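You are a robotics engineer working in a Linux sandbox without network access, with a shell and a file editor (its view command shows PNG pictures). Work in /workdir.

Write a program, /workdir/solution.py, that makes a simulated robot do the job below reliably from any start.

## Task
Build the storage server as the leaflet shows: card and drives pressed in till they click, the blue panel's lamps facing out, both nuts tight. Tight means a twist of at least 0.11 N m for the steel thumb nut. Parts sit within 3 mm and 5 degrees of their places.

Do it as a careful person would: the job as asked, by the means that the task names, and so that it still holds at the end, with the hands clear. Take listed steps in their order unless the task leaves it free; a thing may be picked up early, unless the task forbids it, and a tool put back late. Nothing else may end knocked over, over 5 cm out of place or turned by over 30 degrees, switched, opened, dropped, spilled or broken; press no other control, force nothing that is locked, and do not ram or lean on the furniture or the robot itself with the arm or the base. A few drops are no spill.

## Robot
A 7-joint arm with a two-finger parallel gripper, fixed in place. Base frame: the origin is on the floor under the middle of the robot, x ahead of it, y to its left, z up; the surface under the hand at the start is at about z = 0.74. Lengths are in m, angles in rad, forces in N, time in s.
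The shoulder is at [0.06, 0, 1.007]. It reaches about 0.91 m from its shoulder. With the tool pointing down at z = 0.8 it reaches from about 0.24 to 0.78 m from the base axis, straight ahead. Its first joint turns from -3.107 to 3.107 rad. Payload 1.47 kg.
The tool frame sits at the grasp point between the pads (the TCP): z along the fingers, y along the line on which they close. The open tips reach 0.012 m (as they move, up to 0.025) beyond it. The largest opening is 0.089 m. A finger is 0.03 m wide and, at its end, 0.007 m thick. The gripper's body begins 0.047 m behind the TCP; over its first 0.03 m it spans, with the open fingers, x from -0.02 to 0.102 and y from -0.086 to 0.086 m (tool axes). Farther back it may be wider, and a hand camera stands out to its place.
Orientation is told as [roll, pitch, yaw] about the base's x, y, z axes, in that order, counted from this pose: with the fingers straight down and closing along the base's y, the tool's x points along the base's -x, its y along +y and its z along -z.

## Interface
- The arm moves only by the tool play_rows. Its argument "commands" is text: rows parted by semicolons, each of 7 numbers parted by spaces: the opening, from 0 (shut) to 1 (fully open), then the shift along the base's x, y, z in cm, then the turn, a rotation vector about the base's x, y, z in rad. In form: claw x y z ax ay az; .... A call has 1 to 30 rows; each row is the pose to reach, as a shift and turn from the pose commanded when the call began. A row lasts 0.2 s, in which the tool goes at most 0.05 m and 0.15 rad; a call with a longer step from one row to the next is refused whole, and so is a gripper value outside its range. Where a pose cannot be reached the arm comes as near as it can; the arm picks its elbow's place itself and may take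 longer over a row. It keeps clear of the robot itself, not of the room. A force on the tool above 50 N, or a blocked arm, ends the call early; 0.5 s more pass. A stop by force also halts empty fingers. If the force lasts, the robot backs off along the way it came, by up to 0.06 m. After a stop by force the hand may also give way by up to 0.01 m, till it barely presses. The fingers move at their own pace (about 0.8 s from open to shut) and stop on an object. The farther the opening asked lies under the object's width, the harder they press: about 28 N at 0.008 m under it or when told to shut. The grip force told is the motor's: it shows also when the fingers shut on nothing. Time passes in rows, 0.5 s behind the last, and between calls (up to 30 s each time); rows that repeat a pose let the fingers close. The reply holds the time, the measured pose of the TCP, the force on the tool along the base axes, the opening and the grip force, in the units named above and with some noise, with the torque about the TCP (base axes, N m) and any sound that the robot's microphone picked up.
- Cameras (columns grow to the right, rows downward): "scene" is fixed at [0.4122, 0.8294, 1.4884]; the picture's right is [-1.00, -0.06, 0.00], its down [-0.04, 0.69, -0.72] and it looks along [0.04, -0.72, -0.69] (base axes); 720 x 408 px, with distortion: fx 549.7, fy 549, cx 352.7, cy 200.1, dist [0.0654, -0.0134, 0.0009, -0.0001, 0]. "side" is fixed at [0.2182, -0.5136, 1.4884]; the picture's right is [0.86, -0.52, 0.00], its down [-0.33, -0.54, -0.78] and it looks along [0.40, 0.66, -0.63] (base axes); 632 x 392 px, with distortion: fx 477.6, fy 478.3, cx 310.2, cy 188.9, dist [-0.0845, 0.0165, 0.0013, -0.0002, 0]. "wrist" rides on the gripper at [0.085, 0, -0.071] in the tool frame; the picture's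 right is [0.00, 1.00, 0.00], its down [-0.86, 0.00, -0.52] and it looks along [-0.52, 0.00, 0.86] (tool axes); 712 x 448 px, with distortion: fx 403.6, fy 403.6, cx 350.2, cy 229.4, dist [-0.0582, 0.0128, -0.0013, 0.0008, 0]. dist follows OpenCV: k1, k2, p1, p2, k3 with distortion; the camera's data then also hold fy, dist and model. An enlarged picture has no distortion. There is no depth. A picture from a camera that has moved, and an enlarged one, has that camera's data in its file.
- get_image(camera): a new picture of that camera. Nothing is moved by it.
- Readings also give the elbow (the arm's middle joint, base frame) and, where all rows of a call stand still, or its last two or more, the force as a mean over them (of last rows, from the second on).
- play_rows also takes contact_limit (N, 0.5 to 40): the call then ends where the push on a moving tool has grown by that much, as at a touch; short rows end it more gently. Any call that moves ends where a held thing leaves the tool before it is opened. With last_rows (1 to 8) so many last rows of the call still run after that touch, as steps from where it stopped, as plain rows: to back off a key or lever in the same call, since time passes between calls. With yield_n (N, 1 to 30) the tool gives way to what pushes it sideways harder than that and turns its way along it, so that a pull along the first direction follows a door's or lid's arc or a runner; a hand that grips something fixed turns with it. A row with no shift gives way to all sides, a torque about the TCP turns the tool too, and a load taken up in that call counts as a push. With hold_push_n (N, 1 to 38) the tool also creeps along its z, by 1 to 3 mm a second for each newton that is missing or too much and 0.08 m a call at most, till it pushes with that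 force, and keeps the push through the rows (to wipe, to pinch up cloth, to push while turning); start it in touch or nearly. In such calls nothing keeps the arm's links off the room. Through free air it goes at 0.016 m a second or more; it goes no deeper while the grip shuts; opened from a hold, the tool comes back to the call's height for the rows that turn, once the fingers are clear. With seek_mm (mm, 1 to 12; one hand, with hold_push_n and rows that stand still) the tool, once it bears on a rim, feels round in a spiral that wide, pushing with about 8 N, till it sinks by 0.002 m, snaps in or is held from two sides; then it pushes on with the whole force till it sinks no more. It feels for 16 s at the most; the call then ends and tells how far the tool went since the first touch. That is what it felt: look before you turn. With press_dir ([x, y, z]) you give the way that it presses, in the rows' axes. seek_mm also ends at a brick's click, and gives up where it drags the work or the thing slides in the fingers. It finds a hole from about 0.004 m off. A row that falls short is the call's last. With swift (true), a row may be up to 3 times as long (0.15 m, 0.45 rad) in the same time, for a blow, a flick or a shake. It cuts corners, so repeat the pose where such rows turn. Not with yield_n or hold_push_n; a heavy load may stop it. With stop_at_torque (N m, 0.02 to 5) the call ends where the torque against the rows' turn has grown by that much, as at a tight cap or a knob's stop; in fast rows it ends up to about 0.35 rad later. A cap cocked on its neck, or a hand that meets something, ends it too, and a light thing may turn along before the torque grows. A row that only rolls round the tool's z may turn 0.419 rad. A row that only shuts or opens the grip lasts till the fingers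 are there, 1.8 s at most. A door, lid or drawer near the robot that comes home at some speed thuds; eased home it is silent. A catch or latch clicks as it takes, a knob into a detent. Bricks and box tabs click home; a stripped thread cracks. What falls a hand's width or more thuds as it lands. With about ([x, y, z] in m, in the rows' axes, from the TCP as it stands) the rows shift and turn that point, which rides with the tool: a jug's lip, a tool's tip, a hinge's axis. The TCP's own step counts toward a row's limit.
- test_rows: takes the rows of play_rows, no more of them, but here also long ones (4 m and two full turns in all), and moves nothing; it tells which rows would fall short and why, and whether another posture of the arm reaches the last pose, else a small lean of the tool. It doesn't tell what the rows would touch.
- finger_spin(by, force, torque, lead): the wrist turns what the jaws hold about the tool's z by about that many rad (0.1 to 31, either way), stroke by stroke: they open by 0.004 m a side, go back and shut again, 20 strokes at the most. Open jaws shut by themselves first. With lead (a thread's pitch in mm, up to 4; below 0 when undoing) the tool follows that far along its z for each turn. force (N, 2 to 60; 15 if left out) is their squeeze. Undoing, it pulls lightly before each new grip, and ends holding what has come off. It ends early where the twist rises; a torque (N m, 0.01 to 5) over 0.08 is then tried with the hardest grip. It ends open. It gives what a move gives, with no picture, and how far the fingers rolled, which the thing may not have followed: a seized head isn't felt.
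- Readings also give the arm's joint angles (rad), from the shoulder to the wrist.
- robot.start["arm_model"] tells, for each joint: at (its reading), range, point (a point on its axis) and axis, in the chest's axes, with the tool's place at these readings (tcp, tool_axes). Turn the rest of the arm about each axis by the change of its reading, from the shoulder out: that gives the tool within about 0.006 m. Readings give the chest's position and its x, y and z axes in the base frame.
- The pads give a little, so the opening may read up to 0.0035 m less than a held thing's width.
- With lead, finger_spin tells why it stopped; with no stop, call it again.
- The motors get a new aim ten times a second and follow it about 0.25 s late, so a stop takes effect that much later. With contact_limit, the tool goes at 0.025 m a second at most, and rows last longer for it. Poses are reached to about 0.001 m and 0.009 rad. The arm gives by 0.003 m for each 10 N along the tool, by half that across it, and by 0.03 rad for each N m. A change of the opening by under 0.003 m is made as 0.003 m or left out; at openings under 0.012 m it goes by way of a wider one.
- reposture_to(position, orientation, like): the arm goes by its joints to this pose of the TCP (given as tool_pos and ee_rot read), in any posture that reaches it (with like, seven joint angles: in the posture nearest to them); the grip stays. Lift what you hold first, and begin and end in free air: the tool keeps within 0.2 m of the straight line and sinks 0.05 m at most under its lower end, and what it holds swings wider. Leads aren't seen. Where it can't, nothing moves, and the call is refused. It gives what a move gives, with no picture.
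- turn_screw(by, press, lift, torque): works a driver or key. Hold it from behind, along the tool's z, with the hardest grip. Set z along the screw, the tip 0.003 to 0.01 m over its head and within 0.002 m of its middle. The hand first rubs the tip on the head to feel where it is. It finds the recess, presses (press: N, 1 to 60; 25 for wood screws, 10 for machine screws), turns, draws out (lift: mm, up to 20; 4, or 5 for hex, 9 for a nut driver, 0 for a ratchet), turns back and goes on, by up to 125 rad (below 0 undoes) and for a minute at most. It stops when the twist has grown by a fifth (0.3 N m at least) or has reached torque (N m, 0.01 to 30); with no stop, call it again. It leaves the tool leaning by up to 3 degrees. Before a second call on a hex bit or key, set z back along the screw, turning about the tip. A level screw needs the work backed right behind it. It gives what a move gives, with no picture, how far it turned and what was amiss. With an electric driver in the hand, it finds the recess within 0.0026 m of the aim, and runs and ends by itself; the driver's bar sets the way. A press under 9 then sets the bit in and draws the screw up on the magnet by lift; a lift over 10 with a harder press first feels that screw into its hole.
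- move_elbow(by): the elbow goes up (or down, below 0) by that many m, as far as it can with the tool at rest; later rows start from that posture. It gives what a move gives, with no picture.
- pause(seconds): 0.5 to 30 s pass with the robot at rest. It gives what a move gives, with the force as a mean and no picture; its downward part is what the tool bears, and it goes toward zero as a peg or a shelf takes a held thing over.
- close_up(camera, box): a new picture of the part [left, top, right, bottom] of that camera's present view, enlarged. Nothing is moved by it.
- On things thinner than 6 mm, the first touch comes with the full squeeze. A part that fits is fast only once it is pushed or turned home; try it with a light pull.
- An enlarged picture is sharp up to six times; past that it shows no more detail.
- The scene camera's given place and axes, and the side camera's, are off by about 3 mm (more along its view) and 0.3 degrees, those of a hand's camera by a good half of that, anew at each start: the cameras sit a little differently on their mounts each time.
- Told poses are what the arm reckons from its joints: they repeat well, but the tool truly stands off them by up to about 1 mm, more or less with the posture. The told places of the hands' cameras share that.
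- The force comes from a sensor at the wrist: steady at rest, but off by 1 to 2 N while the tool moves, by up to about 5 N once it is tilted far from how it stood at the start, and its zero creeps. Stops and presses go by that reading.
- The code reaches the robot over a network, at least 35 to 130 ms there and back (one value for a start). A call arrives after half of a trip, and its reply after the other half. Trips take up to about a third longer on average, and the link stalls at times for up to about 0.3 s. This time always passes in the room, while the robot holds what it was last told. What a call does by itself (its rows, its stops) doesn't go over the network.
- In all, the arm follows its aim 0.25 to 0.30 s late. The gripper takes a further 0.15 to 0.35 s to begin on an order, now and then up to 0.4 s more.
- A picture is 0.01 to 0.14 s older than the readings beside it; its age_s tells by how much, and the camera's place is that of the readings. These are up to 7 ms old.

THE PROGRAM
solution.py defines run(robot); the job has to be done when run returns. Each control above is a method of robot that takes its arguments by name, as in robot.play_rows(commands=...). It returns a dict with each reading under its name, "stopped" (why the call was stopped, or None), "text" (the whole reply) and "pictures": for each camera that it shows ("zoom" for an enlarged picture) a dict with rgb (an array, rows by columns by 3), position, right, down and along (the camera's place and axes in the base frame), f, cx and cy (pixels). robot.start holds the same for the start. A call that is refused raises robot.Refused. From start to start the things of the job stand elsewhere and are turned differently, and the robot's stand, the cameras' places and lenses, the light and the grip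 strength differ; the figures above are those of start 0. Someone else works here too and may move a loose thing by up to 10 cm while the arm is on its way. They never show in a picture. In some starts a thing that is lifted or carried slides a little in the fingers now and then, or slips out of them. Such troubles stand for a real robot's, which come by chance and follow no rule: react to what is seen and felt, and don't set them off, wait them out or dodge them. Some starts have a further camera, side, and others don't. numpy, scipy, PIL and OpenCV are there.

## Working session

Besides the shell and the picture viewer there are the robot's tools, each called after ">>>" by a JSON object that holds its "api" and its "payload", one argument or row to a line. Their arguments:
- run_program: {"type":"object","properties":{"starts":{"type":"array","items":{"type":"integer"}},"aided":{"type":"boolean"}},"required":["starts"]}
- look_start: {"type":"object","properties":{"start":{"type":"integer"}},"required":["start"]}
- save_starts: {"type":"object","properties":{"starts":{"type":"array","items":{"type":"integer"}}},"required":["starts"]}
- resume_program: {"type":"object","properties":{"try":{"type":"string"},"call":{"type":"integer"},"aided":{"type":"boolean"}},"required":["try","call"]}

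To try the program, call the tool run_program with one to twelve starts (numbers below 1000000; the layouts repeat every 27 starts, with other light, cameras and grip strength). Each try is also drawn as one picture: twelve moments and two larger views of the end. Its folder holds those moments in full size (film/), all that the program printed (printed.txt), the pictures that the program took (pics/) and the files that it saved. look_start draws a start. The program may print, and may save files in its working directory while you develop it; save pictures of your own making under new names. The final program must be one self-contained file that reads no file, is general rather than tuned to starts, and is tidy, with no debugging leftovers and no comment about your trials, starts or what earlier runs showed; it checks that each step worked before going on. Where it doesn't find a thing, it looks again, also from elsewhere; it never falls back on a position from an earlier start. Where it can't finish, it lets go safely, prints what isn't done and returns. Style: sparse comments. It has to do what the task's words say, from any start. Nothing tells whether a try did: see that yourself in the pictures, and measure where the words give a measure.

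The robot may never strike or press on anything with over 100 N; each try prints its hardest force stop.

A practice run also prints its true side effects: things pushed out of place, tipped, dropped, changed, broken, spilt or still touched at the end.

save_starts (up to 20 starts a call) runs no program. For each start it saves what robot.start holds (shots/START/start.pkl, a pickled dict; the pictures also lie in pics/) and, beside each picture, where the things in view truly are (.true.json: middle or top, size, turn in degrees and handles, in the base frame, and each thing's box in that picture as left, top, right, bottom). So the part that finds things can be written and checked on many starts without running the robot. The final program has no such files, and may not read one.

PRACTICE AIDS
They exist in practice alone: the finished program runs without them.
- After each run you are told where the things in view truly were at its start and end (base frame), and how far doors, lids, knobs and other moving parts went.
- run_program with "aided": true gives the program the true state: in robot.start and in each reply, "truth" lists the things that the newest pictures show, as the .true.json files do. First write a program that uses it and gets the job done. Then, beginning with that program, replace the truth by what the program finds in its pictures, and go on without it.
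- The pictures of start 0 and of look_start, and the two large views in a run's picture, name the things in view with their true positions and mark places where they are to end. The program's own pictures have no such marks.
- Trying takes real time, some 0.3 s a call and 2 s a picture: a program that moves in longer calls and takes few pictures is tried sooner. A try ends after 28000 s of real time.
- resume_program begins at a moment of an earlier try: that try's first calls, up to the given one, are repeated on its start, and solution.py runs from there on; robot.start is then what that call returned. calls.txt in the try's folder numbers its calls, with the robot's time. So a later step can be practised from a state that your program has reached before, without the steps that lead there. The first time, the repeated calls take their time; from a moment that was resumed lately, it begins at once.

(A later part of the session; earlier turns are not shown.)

>>> {"api": "run_program", "payload": {
  "starts": [294,295,296,297,301,304,306,309,311,314,316,318]
}}

```text
start 294: the program ran to its end; ended at 1363 s after 512 calls; force stops 0; side effects: none; picture: runs/061_start294/film.png
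truly, at the start (base frame, m): server frame middle [0.709, 0.093, 0.807], turned -2.0 degrees; server fan middle [0.752, 0.35, 0.788], turned -89.0 degrees; dust screen middle [0.753, 0.256, 0.796], turned -89.0 degrees; drive comb middle [0.562, 0.132, 0.748], turned 1.0 degrees; front panel middle [0.681, -0.118, 0.803], turned -97.0 degrees; vented panel middle [0.717, -0.122, 0.803], turned -97.0 degrees; side panel middle [0.754, -0.127, 0.803], turned -97.0 degrees; side panel middle [0.791, -0.131, 0.803], turned -97.0 degrees; server lid middle [0.5, -0.078, 0.754], turned 70.0 degrees; hard drive middle [0.652, 0.368, 0.798], turned -89.0 degrees; hard drive middle [0.652, 0.324, 0.798], turned -89.0 degrees; hard drive middle [0.653, 0.28, 0.798], turned -89.0 degrees; hard drive middle [0.654, 0.236, 0.798], turned -89.0 degrees; controller card middle [0.559, 0.3, 0.777], turned -89.0 degrees; steel thumb nut middle [0.471, 0.089, 0.747], turned -40.0 degrees; steel thumb nut middle [0.559, 0.057, 0.747], turned 151.0 degrees
truly, at the end (base frame, m): server frame middle [0.662, 0.093, 0.807], turned -2.0 degrees; server fan middle [0.664, 0.14, 0.792], turned -2.0 degrees; dust screen middle [0.665, 0.159, 0.8], turned -2.0 degrees; drive comb middle [0.663, 0.087, 0.854], turned 178.0 degrees; front panel middle [0.66, 0.015, 0.807], turned -2.0 degrees; vented panel middle [0.666, 0.171, 0.807], turned -2.0 degrees; side panel middle [0.722, 0.091, 0.807], turned 88.0 degrees; side panel middle [0.602, 0.096, 0.807], turned -93.0 degrees; server lid middle [0.663, 0.093, 0.878], turned -3.0 degrees; hard drive middle [0.698, 0.085, 0.806], turned -2.0 degrees; hard drive middle [0.674, 0.086, 0.806], turned -2.0 degrees; hard drive middle [0.65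, 0.087, 0.806], turned -3.0 degrees; hard drive middle [0.626, 0.088, 0.806], turned -2.0 degrees; controller card middle [0.66, 0.03, 0.784], turned -3.0 degrees; steel thumb nut middle [0.599, 0.018, 0.874], turned 27.0 degrees; steel thumb nut middle [0.726, 0.168, 0.874], turned -132.0 degrees
the drive sticks; trying again
the drive sticks; trying again
the comb sticks; trying again
the server is built

start 295: the program ran to its end; ended at 1288 s after 485 calls; force stops 0; side effects: none; picture: runs/061_start295/film.png
truly, at the start (base frame, m): server frame middle [0.214, -0.595, 0.807], turned 180.0 degrees; server fan middle [0.466, -0.661, 0.788], turned -178.0 degrees; dust screen middle [0.372, -0.664, 0.796], turned -178.0 degrees; drive comb middle [0.399, -0.371, 0.748], turned 49.0 degrees; front panel middle [-0.015, -0.612, 0.803], turned 180.0 degrees; vented panel middle [-0.015, -0.649, 0.803], turned 180.0 degrees; side panel middle [-0.015, -0.686, 0.803], turned -180.0 degrees; side panel middle [-0.015, -0.723, 0.803], turned 180.0 degrees; server lid middle [-0.035, -0.456, 0.754], turned -89.0 degrees; hard drive middle [0.482, -0.561, 0.798], turned -178.0 degrees; hard drive middle [0.438, -0.562, 0.798], turned -178.0 degrees; hard drive middle [0.394, -0.563, 0.798], turned -178.0 degrees; hard drive middle [0.35, -0.564, 0.798], turned -178.0 degrees; controller card middle [0.414, -0.469, 0.777], turned -178.0 degrees; steel thumb nut middle [0.103, -0.506, 0.747], turned 141.0 degrees; steel thumb nut middle [0.082, -0.322, 0.747], turned 173.0 degrees
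truly, at the end (base frame, m): server frame middle [0.216, -0.573, 0.807], turned 180.0 degrees; server fan middle [0.215, -0.62, 0.792], turned 180.0 degrees; dust screen middle [0.215, -0.639, 0.8], turned 180.0 degrees; drive comb middle [0.215, -0.567, 0.854], turned 0.0 degrees; front panel middle [0.217, -0.495, 0.807], turned 180.0 degrees; vented panel middle [0.215, -0.651, 0.807], turned 180.0 degrees; side panel middle [0.156, -0.573, 0.807], turned 90.0 degrees; side panel middle [0.276, -0.573, 0.807], turned 90.0 degrees; server lid middle [0.215, -0.574, 0.878], turned 0.0 degrees; hard drive middle [0.18, -0.567, 0.806], turned 180.0 degrees; hard drive middle [0.204, -0.567, 0.806], turned 180.0 degrees; hard drive middle [0.228, -0.567, 0.806], turned 180.0 degrees; hard drive middle [0.252, -0.567, 0.806], turned 180.0 degrees; controller card middle [0.216, -0.51, 0.784], turned 180.0 degrees; steel thumb nut middle [0.155, -0.65, 0.874], turned -145.0 degrees; steel thumb nut middle [0.276, -0.495, 0.874], turned -124.0 degrees
the server is built

start 296: the program ran to its end; ended at 1302 s after 484 calls; force stops 0; side effects: none; picture: runs/061_start296/film.png
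truly, at the start (base frame, m): server frame middle [0.245, -0.628, 0.807], turned 86.0 degrees; server fan middle [0.497, -0.642, 0.788], turned 175.0 degrees; dust screen middle [0.404, -0.634, 0.796], turned 175.0 degrees; drive comb middle [0.183, -0.309, 0.748], turned 22.0 degrees; front panel middle [0.052, -0.604, 0.803], turned 179.0 degrees; vented panel middle [0.051, -0.641, 0.803], turned 179.0 degrees; side panel middle [0.051, -0.678, 0.803], turned 179.0 degrees; side panel middle [0.05, -0.715, 0.803], turned 179.0 degrees; server lid middle [0.036, -0.449, 0.754], turned -86.0 degrees; hard drive middle [0.525, -0.544, 0.798], turned 175.0 degrees; hard drive middle [0.481, -0.54, 0.798], turned 175.0 degrees; hard drive middle [0.437, -0.536, 0.798], turned 175.0 degrees; hard drive middle [0.393, -0.532, 0.798], turned 175.0 degrees; controller card middle [0.467, -0.445, 0.777], turned 175.0 degrees; steel thumb nut middle [0.126, -0.553, 0.747], turned -11.0 degrees; steel thumb nut middle [0.272, -0.468, 0.747], turned -124.0 degrees
truly, at the end (base frame, m): server frame middle [0.246, -0.574, 0.807], turned 86.0 degrees; server fan middle [0.2, -0.571, 0.792], turned 86.0 degrees; dust screen middle [0.18, -0.569, 0.8], turned 86.0 degrees; drive comb middle [0.253, -0.574, 0.854], turned 86.0 degrees; front panel middle [0.324, -0.581, 0.807], turned 86.0 degrees; vented panel middle [0.169, -0.569, 0.807], turned 86.0 degrees; side panel middle [0.251, -0.515, 0.807], turned 176.0 degrees; side panel middle [0.242, -0.634, 0.807], turned -4.0 degrees; server lid middle [0.246, -0.575, 0.878], turned 85.0 degrees; hard drive middle [0.255, -0.539, 0.806], turned 86.0 degrees; hard drive middle [0.253, -0.563, 0.806], turned 86.0 degrees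; hard drive middle [0.252, -0.587, 0.806], turned 86.0 degrees; hard drive middle [0.25, -0.611, 0.806], turned 86.0 degrees; controller card middle [0.309, -0.579, 0.784], turned 86.0 degrees; steel thumb nut middle [0.173, -0.509, 0.874], turned -4.0 degrees; steel thumb nut middle [0.32, -0.64, 0.874], turned -63.0 degrees
the server is built

start 297: the program ran to its end; ended at 1263 s after 456 calls; force stops 0; side effects: none; picture: runs/061_start297/film.png
truly, at the start (base frame, m): server frame middle [0.692, 0.154, 0.807], turned 0.0 degrees; server fan middle [0.722, 0.406, 0.788], turned -88.0 degrees; dust screen middle [0.725, 0.312, 0.796], turned -88.0 degrees; drive comb middle [0.348, 0.31, 0.748], turned -98.0 degrees; front panel middle [0.655, -0.074, 0.803], turned -89.0 degrees; vented panel middle [0.692, -0.074, 0.803], turned -89.0 degrees; side panel middle [0.729, -0.073, 0.803], turned -89.0 degrees; side panel middle [0.766, -0.073, 0.803], turned -89.0 degrees; server lid middle [0.533, -0.084, 0.754], turned 0.0 degrees; hard drive middle [0.621, 0.422, 0.798], turned -88.0 degrees; hard drive middle [0.623, 0.378, 0.798], turned -88.0 degrees; hard drive middle [0.624, 0.334, 0.798], turned -88.0 degrees; hard drive middle [0.626, 0.29, 0.798], turned -88.0 degrees; controller card middle [0.53, 0.353, 0.777], turned -88.0 degrees; steel thumb nut middle [0.435, -0.051, 0.747], turned 114.0 degrees; steel thumb nut middle [0.5, 0.205, 0.747], turned -40.0 degrees
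truly, at the end (base frame, m): server frame middle [0.653, 0.149, 0.807], turned 0.0 degrees; server fan middle [0.652, 0.196, 0.792], turned 0.0 degrees; dust screen middle [0.652, 0.215, 0.8], turned 0.0 degrees; drive comb middle [0.652, 0.144, 0.854], turned -180.0 degrees; front panel middle [0.653, 0.071, 0.807], turned 0.0 degrees; vented panel middle [0.653, 0.228, 0.807], turned 0.0 degrees; side panel middle [0.713, 0.15, 0.807], turned -90.0 degrees; side panel middle [0.593, 0.149, 0.807], turned 90.0 degrees; server lid middle [0.654, 0.149, 0.878], turned -180.0 degrees; hard drive middle [0.689, 0.143, 0.806], turned 0.0 degrees; hard drive middle [0.665, 0.143, 0.806], turned 0.0 degrees; hard drive middle [0.641, 0.143, 0.806], turned 0.0 degrees; hard drive middle [0.617, 0.143, 0.806], turned 0.0 degrees; controller card middle [0.653, 0.086, 0.784], turned 0.0 degrees; steel thumb nut middle [0.593, 0.071, 0.874], turned -167.0 degrees; steel thumb nut middle [0.713, 0.227, 0.874], turned 32.0 degrees
the server is built

start 301: the program ran to its end; ended at 1249 s after 467 calls; force stops 0; side effects: none; picture: runs/061_start301/film.png
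truly, at the start (base frame, m): server frame middle [0.652, 0.127, 0.807], turned -1.0 degrees; server fan middle [0.71, 0.384, 0.788], turned -94.0 degrees; dust screen middle [0.703, 0.29, 0.796], turned -94.0 degrees; drive comb middle [0.39, 0.207, 0.748], turned 115.0 degrees; front panel middle [0.662, -0.113, 0.803], turned -90.0 degrees; vented panel middle [0.699, -0.112, 0.803], turned -90.0 degrees; side panel middle [0.736, -0.112, 0.803], turned -90.0 degrees; side panel middle [0.773, -0.112, 0.803], turned -90.0 degrees; server lid middle [0.549, -0.069, 0.754], turned 9.0 degrees; hard drive middle [0.611, 0.41, 0.798], turned -94.0 degrees; hard drive middle [0.608, 0.366, 0.798], turned -94.0 degrees; hard drive middle [0.605, 0.323, 0.798], turned -94.0 degrees; hard drive middle [0.601, 0.279, 0.798], turned -94.0 degrees; controller card middle [0.513, 0.351, 0.777], turned -94.0 degrees; steel thumb nut middle [0.513, 0.119, 0.747], turned 101.0 degrees; steel thumb nut middle [0.468, 0.117, 0.747], turned -27.0 degrees
truly, at the end (base frame, m): server frame middle [0.652, 0.127, 0.807], turned -1.0 degrees; server fan middle [0.652, 0.174, 0.792], turned 0.0 degrees; dust screen middle [0.652, 0.193, 0.8], turned 0.0 degrees; drive comb middle [0.651, 0.122, 0.854], turned 179.0 degrees; front panel middle [0.651, 0.049, 0.807], turned -1.0 degrees; vented panel middle [0.653, 0.205, 0.807], turned -1.0 degrees; side panel middle [0.712, 0.127, 0.807], turned -91.0 degrees; side panel middle [0.592, 0.128, 0.807], turned -91.0 degrees; server lid middle [0.651, 0.127, 0.878], turned -1.0 degrees; hard drive middle [0.688, 0.121, 0.806], turned -1.0 degrees; hard drive middle [0.664, 0.121, 0.806], turned -1.0 degrees; hard drive middle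 [0.64, 0.121, 0.806], turned -1.0 degrees; hard drive middle [0.616, 0.121, 0.806], turned -1.0 degrees; controller card middle [0.651, 0.064, 0.784], turned -1.0 degrees; steel thumb nut middle [0.713, 0.205, 0.874], turned -54.0 degrees; steel thumb nut middle [0.591, 0.05, 0.874], turned -83.0 degrees
the drive sticks; trying again
the drive sticks; trying again
the server is built

start 304: the program ran to its end; ended at 1334 s after 494 calls; force stops 0; side effects: none; picture: runs/061_start304/film.png
truly, at the start (base frame, m): server frame middle [0.667, 0.038, 0.807], turned -76.0 degrees; server fan middle [0.744, 0.309, 0.788], turned -92.0 degrees; dust screen middle [0.74, 0.215, 0.796], turned -92.0 degrees; drive comb middle [0.478, 0.257, 0.748], turned 84.0 degrees; front panel middle [0.705, -0.165, 0.803], turned -89.0 degrees; vented panel middle [0.742, -0.164, 0.803], turned -89.0 degrees; side panel middle [0.779, -0.163, 0.803], turned -89.0 degrees; side panel middle [0.816, -0.162, 0.803], turned -89.0 degrees; server lid middle [0.577, -0.171, 0.754], turned 6.0 degrees; hard drive middle [0.645, 0.331, 0.798], turned -92.0 degrees; hard drive middle [0.643, 0.287, 0.798], turned -92.0 degrees; hard drive middle [0.641, 0.244, 0.798], turned -92.0 degrees; hard drive middle [0.639, 0.2, 0.798], turned -92.0 degrees; controller card middle [0.548, 0.269, 0.777], turned -92.0 degrees; steel thumb nut middle [0.54, 0.025, 0.747], turned -170.0 degrees; steel thumb nut middle [0.452, 0.072, 0.747], turned -147.0 degrees
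truly, at the end (base frame, m): server frame middle [0.652, 0.042, 0.807], turned -76.0 degrees; server fan middle [0.698, 0.053, 0.792], turned -76.0 degrees; dust screen middle [0.716, 0.058, 0.8], turned -76.0 degrees; drive comb middle [0.646, 0.041, 0.854], turned -76.0 degrees; front panel middle [0.576, 0.023, 0.807], turned -76.0 degrees; vented panel middle [0.728, 0.061, 0.807], turned -76.0 degrees; side panel middle [0.666, -0.017, 0.807], turned -166.0 degrees; side panel middle [0.637, 0.1, 0.807], turned -166.0 degrees; server lid middle [0.651, 0.041, 0.878], turned 104.0 degrees; hard drive middle [0.655, 0.005, 0.806], turned -76.0 degrees; hard drive middle [0.649, 0.028, 0.806], turned -76.0 degrees; hard drive middle [0.643, 0.052, 0.806], turned -76.0 degrees; hard drive middle [0.638, 0.075, 0.806], turned -76.0 degrees; controller card middle [0.591, 0.026, 0.784], turned -76.0 degrees; steel thumb nut middle [0.742, 0.002, 0.874], turned -86.0 degrees; steel thumb nut middle [0.562, 0.081, 0.874], turned -80.0 degrees
the server is built

start 306: the program ran to its end; ended at 1182 s after 423 calls; force stops 0; side effects: none; picture: runs/061_start306/film.png
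truly, at the start (base frame, m): server frame middle [0.669, 0.049, 0.807], turned -98.0 degrees; server fan middle [0.686, 0.315, 0.788], turned -94.0 degrees; dust screen middle [0.68, 0.221, 0.796], turned -94.0 degrees; drive comb middle [0.43, 0.1, 0.748], turned -85.0 degrees; front panel middle [0.662, -0.165, 0.803], turned -90.0 degrees; vented panel middle [0.699, -0.165, 0.803], turned -90.0 degrees; side panel middle [0.736, -0.165, 0.803], turned -90.0 degrees; side panel middle [0.773, -0.165, 0.803], turned -90.0 degrees; server lid middle [0.458, -0.142, 0.754], turned 85.0 degrees; hard drive middle [0.588, 0.34, 0.798], turned -94.0 degrees; hard drive middle [0.585, 0.296, 0.798], turned -94.0 degrees; hard drive middle [0.582, 0.252, 0.798], turned -94.0 degrees; hard drive middle [0.579, 0.209, 0.798], turned -94.0 degrees; controller card middle [0.49, 0.281, 0.777], turned -94.0 degrees; steel thumb nut middle [0.583, -0.135, 0.747], turned 43.0 degrees; steel thumb nut middle [0.409, 0.265, 0.747], turned 148.0 degrees
truly, at the end (base frame, m): server frame middle [0.65, 0.053, 0.807], turned -98.0 degrees; server fan middle [0.696, 0.047, 0.792], turned -98.0 degrees; dust screen middle [0.715, 0.045, 0.8], turned -98.0 degrees; drive comb middle [0.644, 0.055, 0.854], turned 82.0 degrees; front panel middle [0.573, 0.065, 0.807], turned -98.0 degrees; vented panel middle [0.727, 0.043, 0.807], turned -98.0 degrees; side panel middle [0.642, -0.006, 0.807], turned 172.0 degrees; side panel middle [0.659, 0.113, 0.807], turned 172.0 degrees; server lid middle [0.65, 0.053, 0.878], turned 82.0 degrees; hard drive middle [0.639, 0.019, 0.806], turned -98.0 degrees; hard drive middle [0.642, 0.042, 0.806], turned -98.0 degrees; hard drive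 middle [0.646, 0.066, 0.806], turned -98.0 degrees; hard drive middle [0.649, 0.09, 0.806], turned -98.0 degrees; controller card middle [0.587, 0.062, 0.784], turned -98.0 degrees; steel thumb nut middle [0.719, -0.017, 0.874], turned 15.0 degrees; steel thumb nut middle [0.581, 0.124, 0.874], turned 179.0 degrees
the server is built

start 309: the program ran to its end; ended at 1467 s after 529 calls; force stops 0; side effects: none; picture: runs/061_start309/film.png
truly, at the start (base frame, m): server frame middle [0.741, 0.057, 0.807], turned 90.0 degrees; server fan middle [0.746, 0.286, 0.788], turned -90.0 degrees; dust screen middle [0.746, 0.192, 0.796], turned -90.0 degrees; drive comb middle [0.624, -0.047, 0.748], turned -174.0 degrees; front panel middle [0.679, -0.231, 0.803], turned -85.0 degrees; vented panel middle [0.716, -0.228, 0.803], turned -85.0 degrees; side panel middle [0.753, -0.224, 0.803], turned -85.0 degrees; side panel middle [0.79, -0.221, 0.803], turned -85.0 degrees; server lid middle [0.485, -0.134, 0.754], turned 2.0 degrees; hard drive middle [0.646, 0.304, 0.798], turned -90.0 degrees; hard drive middle [0.646, 0.26, 0.798], turned -90.0 degrees; hard drive middle [0.646, 0.216, 0.798], turned -90.0 degrees; hard drive middle [0.646, 0.172, 0.798], turned -90.0 degrees; controller card middle [0.552, 0.238, 0.777], turned -90.0 degrees; steel thumb nut middle [0.598, 0.109, 0.747], turned -118.0 degrees; steel thumb nut middle [0.629, 0.028, 0.747], turned -121.0 degrees
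truly, at the end (base frame, m): server frame middle [0.647, 0.056, 0.807], turned 90.0 degrees; server fan middle [0.6, 0.056, 0.792], turned 89.0 degrees; dust screen middle [0.581, 0.056, 0.8], turned 90.0 degrees; drive comb middle [0.653, 0.057, 0.854], turned -91.0 degrees; front panel middle [0.725, 0.055, 0.807], turned 90.0 degrees; vented panel middle [0.569, 0.057, 0.807], turned 90.0 degrees; side panel middle [0.647, 0.116, 0.807], turned 0.0 degrees; side panel middle [0.647, -0.004, 0.807], turned 180.0 degrees; server lid middle [0.647, 0.055, 0.878], turned 90.0 degrees; hard drive middle [0.653, 0.092, 0.806], turned 90.0 degrees; hard drive middle [0.653, 0.068, 0.806], turned 89.0 degrees; hard drive middle [0.653, 0.044, 0.806], turned 89.0 degrees; hard drive middle [0.653, 0.02, 0.806], turned 90.0 degrees; controller card middle [0.71, 0.056, 0.784], turned 89.0 degrees; steel thumb nut middle [0.569, 0.117, 0.874], turned -53.0 degrees; steel thumb nut middle [0.725, -0.005, 0.874], turned 3.0 degrees
the drive sticks; trying again
the server is built

start 311: the program ran to its end; ended at 1339 s after 480 calls; force stops 0; side effects: none; picture: runs/061_start311/film.png
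truly, at the start (base frame, m): server frame middle [0.664, 0.158, 0.807], turned -86.0 degrees; server fan middle [0.73, 0.405, 0.788], turned -88.0 degrees; dust screen middle [0.734, 0.311, 0.796], turned -88.0 degrees; drive comb middle [0.38, 0.239, 0.748], turned -81.0 degrees; front panel middle [0.64, -0.076, 0.803], turned -94.0 degrees; vented panel middle [0.677, -0.079, 0.803], turned -94.0 degrees; side panel middle [0.713, -0.082, 0.803], turned -94.0 degrees; side panel middle [0.75, -0.084, 0.803], turned -94.0 degrees; server lid middle [0.512, -0.088, 0.754], turned 179.0 degrees; hard drive middle [0.629, 0.42, 0.798], turned -88.0 degrees; hard drive middle [0.631, 0.376, 0.798], turned -88.0 degrees; hard drive middle [0.633, 0.332, 0.798], turned -88.0 degrees; hard drive middle [0.635, 0.288, 0.798], turned -88.0 degrees; controller card middle [0.538, 0.35, 0.777], turned -88.0 degrees; steel thumb nut middle [0.559, 0.057, 0.747], turned -85.0 degrees; steel thumb nut middle [0.916, -0.06, 0.747], turned 158.0 degrees
truly, at the end (base frame, m): server frame middle [0.631, 0.157, 0.807], turned -86.0 degrees; server fan middle [0.678, 0.16, 0.792], turned -86.0 degrees; dust screen middle [0.697, 0.161, 0.8], turned -87.0 degrees; drive comb middle [0.625, 0.157, 0.854], turned 94.0 degrees; front panel middle [0.553, 0.152, 0.807], turned -86.0 degrees; vented panel middle [0.709, 0.162, 0.807], turned -86.0 degrees; side panel middle [0.635, 0.097, 0.807], turned -176.0 degrees; side panel middle [0.628, 0.217, 0.807], turned -176.0 degrees; server lid middle [0.631, 0.158, 0.878], turned -87.0 degrees; hard drive middle [0.627, 0.121, 0.806], turned -86.0 degrees; hard drive middle [0.626, 0.145, 0.806], turned -86.0 degrees; hard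 drive middle [0.624, 0.169, 0.806], turned -86.0 degrees; hard drive middle [0.623, 0.193, 0.806], turned -87.0 degrees; controller card middle [0.568, 0.153, 0.784], turned -87.0 degrees; steel thumb nut middle [0.55, 0.212, 0.874], turned 14.0 degrees; steel thumb nut middle [0.713, 0.102, 0.874], turned -98.0 degrees
missed the nut
looking for the nut
the server is built

start 314: the program ran to its end; ended at 1283 s after 461 calls; force stops 0; side effects: none; picture: runs/061_start314/film.png
truly, at the start (base frame, m): server frame middle [0.661, 0.209, 0.807], turned 94.0 degrees; server fan middle [0.634, 0.477, 0.788], turned -90.0 degrees; dust screen middle [0.635, 0.383, 0.796], turned -90.0 degrees; drive comb middle [0.387, 0.182, 0.748], turned -112.0 degrees; front panel middle [0.593, -0.001, 0.803], turned -86.0 degrees; vented panel middle [0.63, 0.002, 0.803], turned -86.0 degrees; side panel middle [0.667, 0.005, 0.803], turned -86.0 degrees; side panel middle [0.704, 0.008, 0.803], turned -86.0 degrees; server lid middle [0.415, -0.047, 0.754], turned 98.0 degrees; hard drive middle [0.534, 0.495, 0.798], turned -90.0 degrees; hard drive middle [0.534, 0.451, 0.798], turned -90.0 degrees; hard drive middle [0.534, 0.407, 0.798], turned -90.0 degrees; hard drive middle [0.535, 0.363, 0.798], turned -90.0 degrees; controller card middle [0.441, 0.429, 0.777], turned -90.0 degrees; steel thumb nut middle [0.514, 0.206, 0.747], turned 28.0 degrees; steel thumb nut middle [0.543, 0.307, 0.747], turned 95.0 degrees
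truly, at the end (base frame, m): server frame middle [0.619, 0.197, 0.807], turned 94.0 degrees; server fan middle [0.573, 0.194, 0.792], turned 94.0 degrees; dust screen middle [0.554, 0.192, 0.8], turned 94.0 degrees; drive comb middle [0.626, 0.198, 0.854], turned -86.0 degrees; front panel middle [0.697, 0.202, 0.807], turned 94.0 degrees; vented panel middle [0.542, 0.193, 0.807], turned 94.0 degrees; side panel middle [0.615, 0.257, 0.807], turned -176.0 degrees; side panel middle [0.624, 0.137, 0.807], turned -176.0 degrees; server lid middle [0.619, 0.197, 0.878], turned 94.0 degrees; hard drive middle [0.623, 0.233, 0.806], turned 94.0 degrees; hard drive middle [0.625, 0.209, 0.806], turned 94.0 degrees; hard drive middle [0.626, 0.186, 0.806], turned 94.0 degrees; hard drive middle [0.628, 0.162, 0.806], turned 93.0 degrees; controller card middle [0.682, 0.201, 0.784], turned 94.0 degrees; steel thumb nut middle [0.701, 0.142, 0.874], turned 80.0 degrees; steel thumb nut middle [0.538, 0.252, 0.874], turned 13.0 degrees
the drive sticks; trying again
the drive sticks; trying again
the server is built

start 316: the program ran to its end; ended at 1318 s after 467 calls; force stops 0; side effects: none; picture: runs/061_start316/film.png
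truly, at the start (base frame, m): server frame middle [0.602, 0.19, 0.807], turned -100.0 degrees; server fan middle [0.682, 0.479, 0.788], turned -87.0 degrees; dust screen middle [0.687, 0.385, 0.796], turned -87.0 degrees; drive comb middle [0.388, 0.2, 0.748], turned -140.0 degrees; front panel middle [0.654, -0.024, 0.803], turned -88.0 degrees; vented panel middle [0.691, -0.023, 0.803], turned -88.0 degrees; side panel middle [0.728, -0.021, 0.803], turned -88.0 degrees; side panel middle [0.765, -0.02, 0.803], turned -88.0 degrees; server lid middle [0.43, -0.043, 0.754], turned 89.0 degrees; hard drive middle [0.581, 0.492, 0.798], turned -87.0 degrees; hard drive middle [0.583, 0.448, 0.798], turned -87.0 degrees; hard drive middle [0.586, 0.404, 0.798], turned -87.0 degrees; hard drive middle [0.588, 0.36, 0.798], turned -87.0 degrees; controller card middle [0.491, 0.421, 0.777], turned -87.0 degrees; steel thumb nut middle [0.434, 0.378, 0.747], turned 28.0 degrees; steel thumb nut middle [0.555, 0.002, 0.747], turned -159.0 degrees
truly, at the end (base frame, m): server frame middle [0.602, 0.19, 0.807], turned -101.0 degrees; server fan middle [0.648, 0.182, 0.792], turned -101.0 degrees; dust screen middle [0.667, 0.178, 0.8], turned -101.0 degrees; drive comb middle [0.596, 0.191, 0.854], turned -101.0 degrees; front panel middle [0.526, 0.205, 0.807], turned -101.0 degrees; vented panel middle [0.679, 0.176, 0.807], turned -101.0 degrees; side panel middle [0.591, 0.131, 0.807], turned 169.0 degrees; side panel middle [0.614, 0.249, 0.807], turned 169.0 degrees; server lid middle [0.603, 0.19, 0.878], turned 80.0 degrees; hard drive middle [0.59, 0.156, 0.806], turned -101.0 degrees; hard drive middle [0.594, 0.179, 0.806], turned -101.0 degrees;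 hard drive middle [0.599, 0.203, 0.806], turned -101.0 degrees; hard drive middle [0.603, 0.227, 0.806], turned -101.0 degrees; controller card middle [0.54, 0.201, 0.784], turned -101.0 degrees; steel thumb nut middle [0.537, 0.264, 0.874], turned 66.0 degrees; steel thumb nut middle [0.668, 0.117, 0.874], turned -66.0 degrees
the screen slipped out of the fingers
the server is built

start 318: the program ran to its end; ended at 1580 s after 597 calls; force stops 0; side effects: none; picture: runs/061_start318/film.png
truly, at the start (base frame, m): server frame middle [0.705, 0.087, 0.807], turned -83.0 degrees; server fan middle [0.703, 0.357, 0.788], turned -81.0 degrees; dust screen middle [0.717, 0.264, 0.796], turned -81.0 degrees; drive comb middle [0.48, 0.06, 0.748], turned 8.0 degrees; front panel middle [0.702, -0.126, 0.803], turned -90.0 degrees; vented panel middle [0.739, -0.126, 0.803], turned -90.0 degrees; side panel middle [0.776, -0.126, 0.803], turned -90.0 degrees; side panel middle [0.813, -0.126, 0.803], turned -90.0 degrees; server lid middle [0.584, -0.101, 0.754], turned 6.0 degrees; hard drive middle [0.601, 0.361, 0.798], turned -81.0 degrees; hard drive middle [0.608, 0.317, 0.798], turned -81.0 degrees; hard drive middle [0.614, 0.274, 0.798], turned -81.0 degrees; hard drive middle [0.621, 0.23, 0.798], turned -81.0 degrees; controller card middle [0.518, 0.281, 0.777], turned -81.0 degrees; steel thumb nut middle [0.573, 0.044, 0.747], turned 61.0 degrees; steel thumb nut middle [0.528, 0.107, 0.747], turned -86.0 degrees
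truly, at the end (base frame, m): server frame middle [0.645, 0.092, 0.807], turned -83.0 degrees; server fan middle [0.692, 0.098, 0.792], turned -83.0 degrees; dust screen middle [0.71, 0.1, 0.8], turned -83.0 degrees; drive comb middle [0.639, 0.091, 0.854], turned -83.0 degrees; front panel middle [0.568, 0.083, 0.807], turned -83.0 degrees; vented panel middle [0.722, 0.101, 0.807], turned -83.0 degrees; side panel middle [0.653, 0.032, 0.807], turned -173.0 degrees; side panel middle [0.637, 0.152, 0.807], turned -173.0 degrees; server lid middle [0.644, 0.091, 0.878], turned 97.0 degrees; hard drive middle [0.643, 0.055, 0.806], turned -83.0 degrees; hard drive middle [0.64, 0.079, 0.806], turned -83.0 degrees; hard drive middle [0.637, 0.103, 0.806], turned -83.0 degrees; hard drive middle [0.634, 0.127, 0.806], turned -83.0 degrees; controller card middle [0.582, 0.084, 0.784], turned -83.0 degrees; steel thumb nut middle [0.56, 0.142, 0.874], turned -73.0 degrees; steel thumb nut middle [0.73, 0.042, 0.874], turned 179.0 degrees
the nut could not be brought to a free spot
the drive sticks; trying again
the lid slipped out of the fingers
the lid slipped out of the fingers
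the server is built
```

```bash
cd /workdir; md5sum solution.py s/old/final2.py; python3 -m py_compile solution.py && echo ok; grep -nE "open\(|pickle|imwrite|np\.load|np\.save|truth" solution.py | head; ls; ls -d */ | head -50
```

```text
801e28d4dfca27b06d7d86b53057624f  solution.py
801e28d4dfca27b06d7d86b53057624f  s/old/final2.py
ok
__pycache__
pics
runs
s
shots
solution.py
start0
w
__pycache__/
pics/
runs/
s/
shots/
start0/
w/
```

```bash
cd /workdir; find . -maxdepth 3 -name "*061*" | head -40
```

```text
./runs/061_start296
./runs/061_start309
./runs/061_start304
./runs/061_start318
./runs/061_start297
./runs/061_start311
./runs/061_start314
./runs/061_start306
./runs/061_start295
./runs/061_start316
./runs/061_start294
./runs/061_start301
```

```bash
cd /workdir/runs; ls 061_start318 061_start318/film; for d in 061_*; do echo "== $d"; tail -n 14 $d/printed.txt; done
```

```text
061_start318:
calls.txt
film
film.png
pics
printed.txt
solution.py

061_start318/film:
00_0s.png
01_71s.png
02_115s.png
03_157s.png
04_242s.png
05_337s.png
06_466s.png
07_652s.png
08_911s.png
09_1071s.png
10_1336s.png
11_1580s.png
== 061_start294
the drive sticks; trying again
the drive sticks; trying again
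the comb sticks; trying again
the server is built
== 061_start295
the server is built
== 061_start296
the server is built
== 061_start297
the server is built
== 061_start301
the drive sticks; trying again
the drive sticks; trying again
the server is built
== 061_start304
the server is built
== 061_start306
the server is built
== 061_start309
the drive sticks; trying again
the server is built
== 061_start311
missed the nut
looking for the nut
the server is built
== 061_start314
the drive sticks; trying again
the drive sticks; trying again
the server is built
== 061_start316
the screen slipped out of the fingers
the server is built
== 061_start318
the nut could not be brought to a free spot
the drive sticks; trying again
the lid slipped out of the fingers
the lid slipped out of the fingers
the server is built
```

View /workdir/runs/061_start318/film.png

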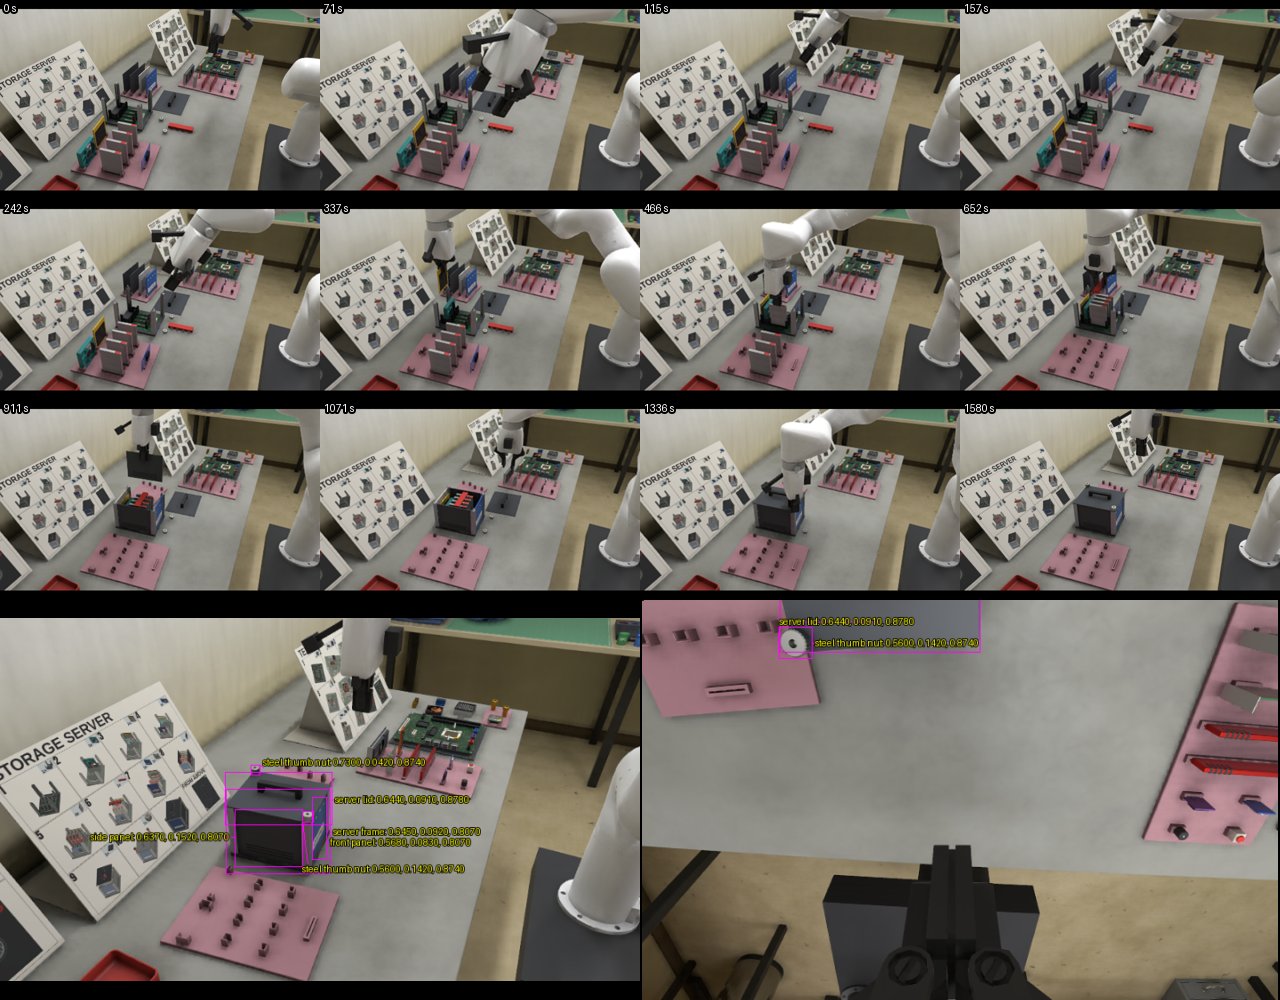

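View /workdir/runs/061_start316/film.png

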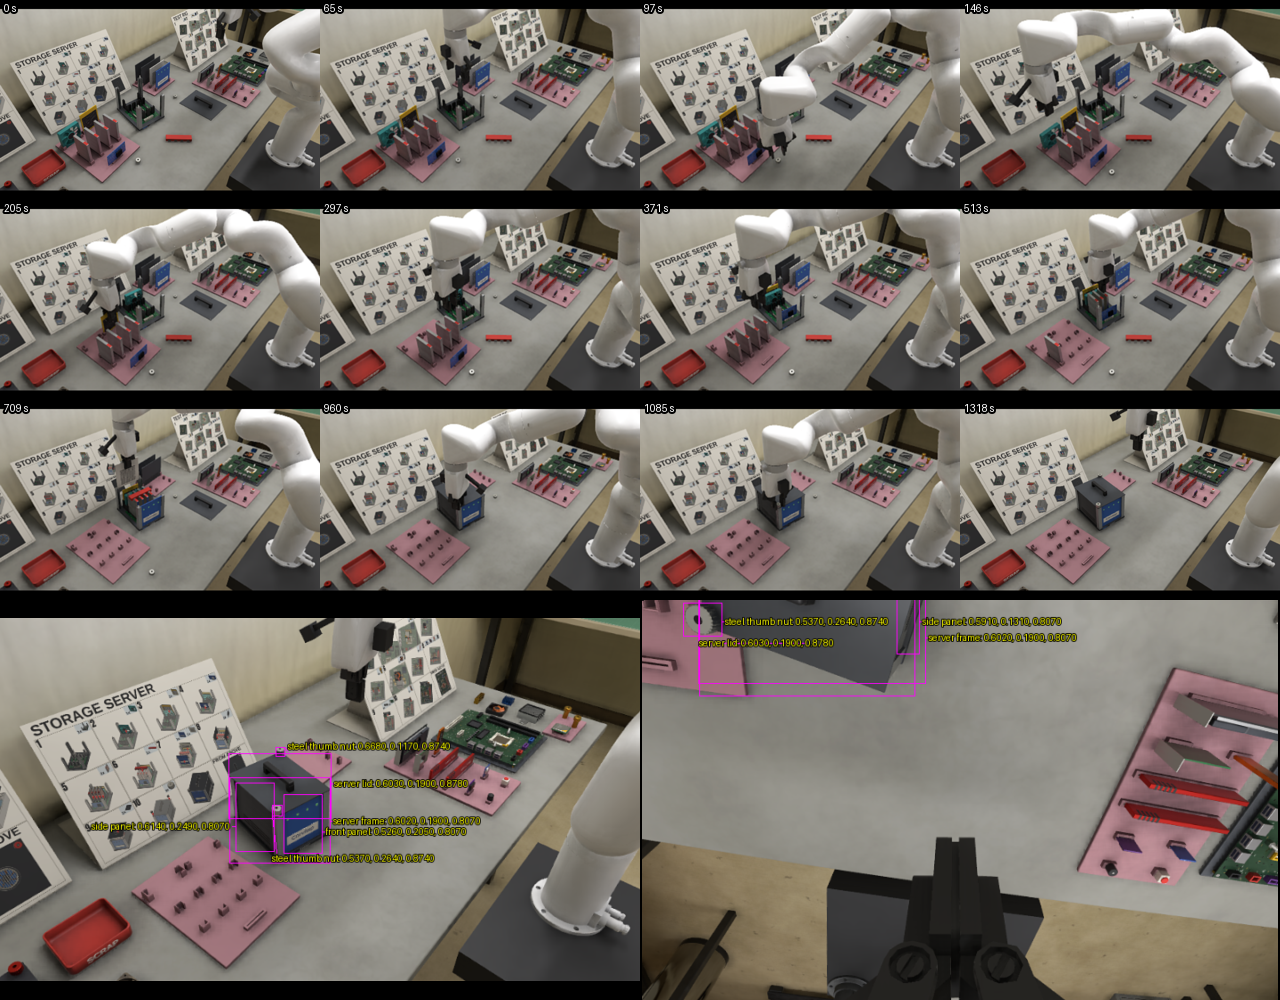

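View /workdir/runs/061_start311/film.png

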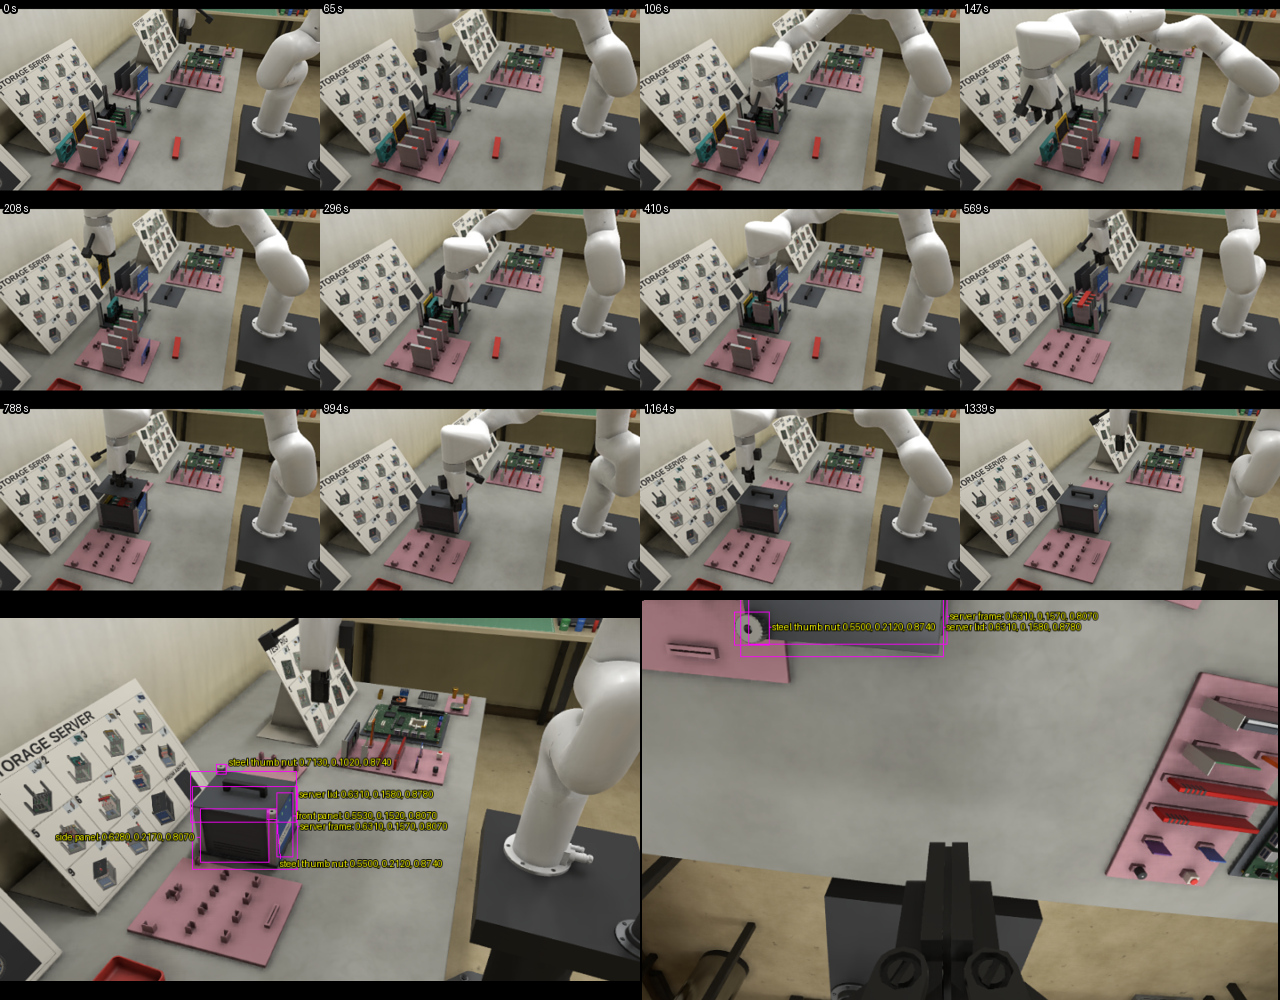

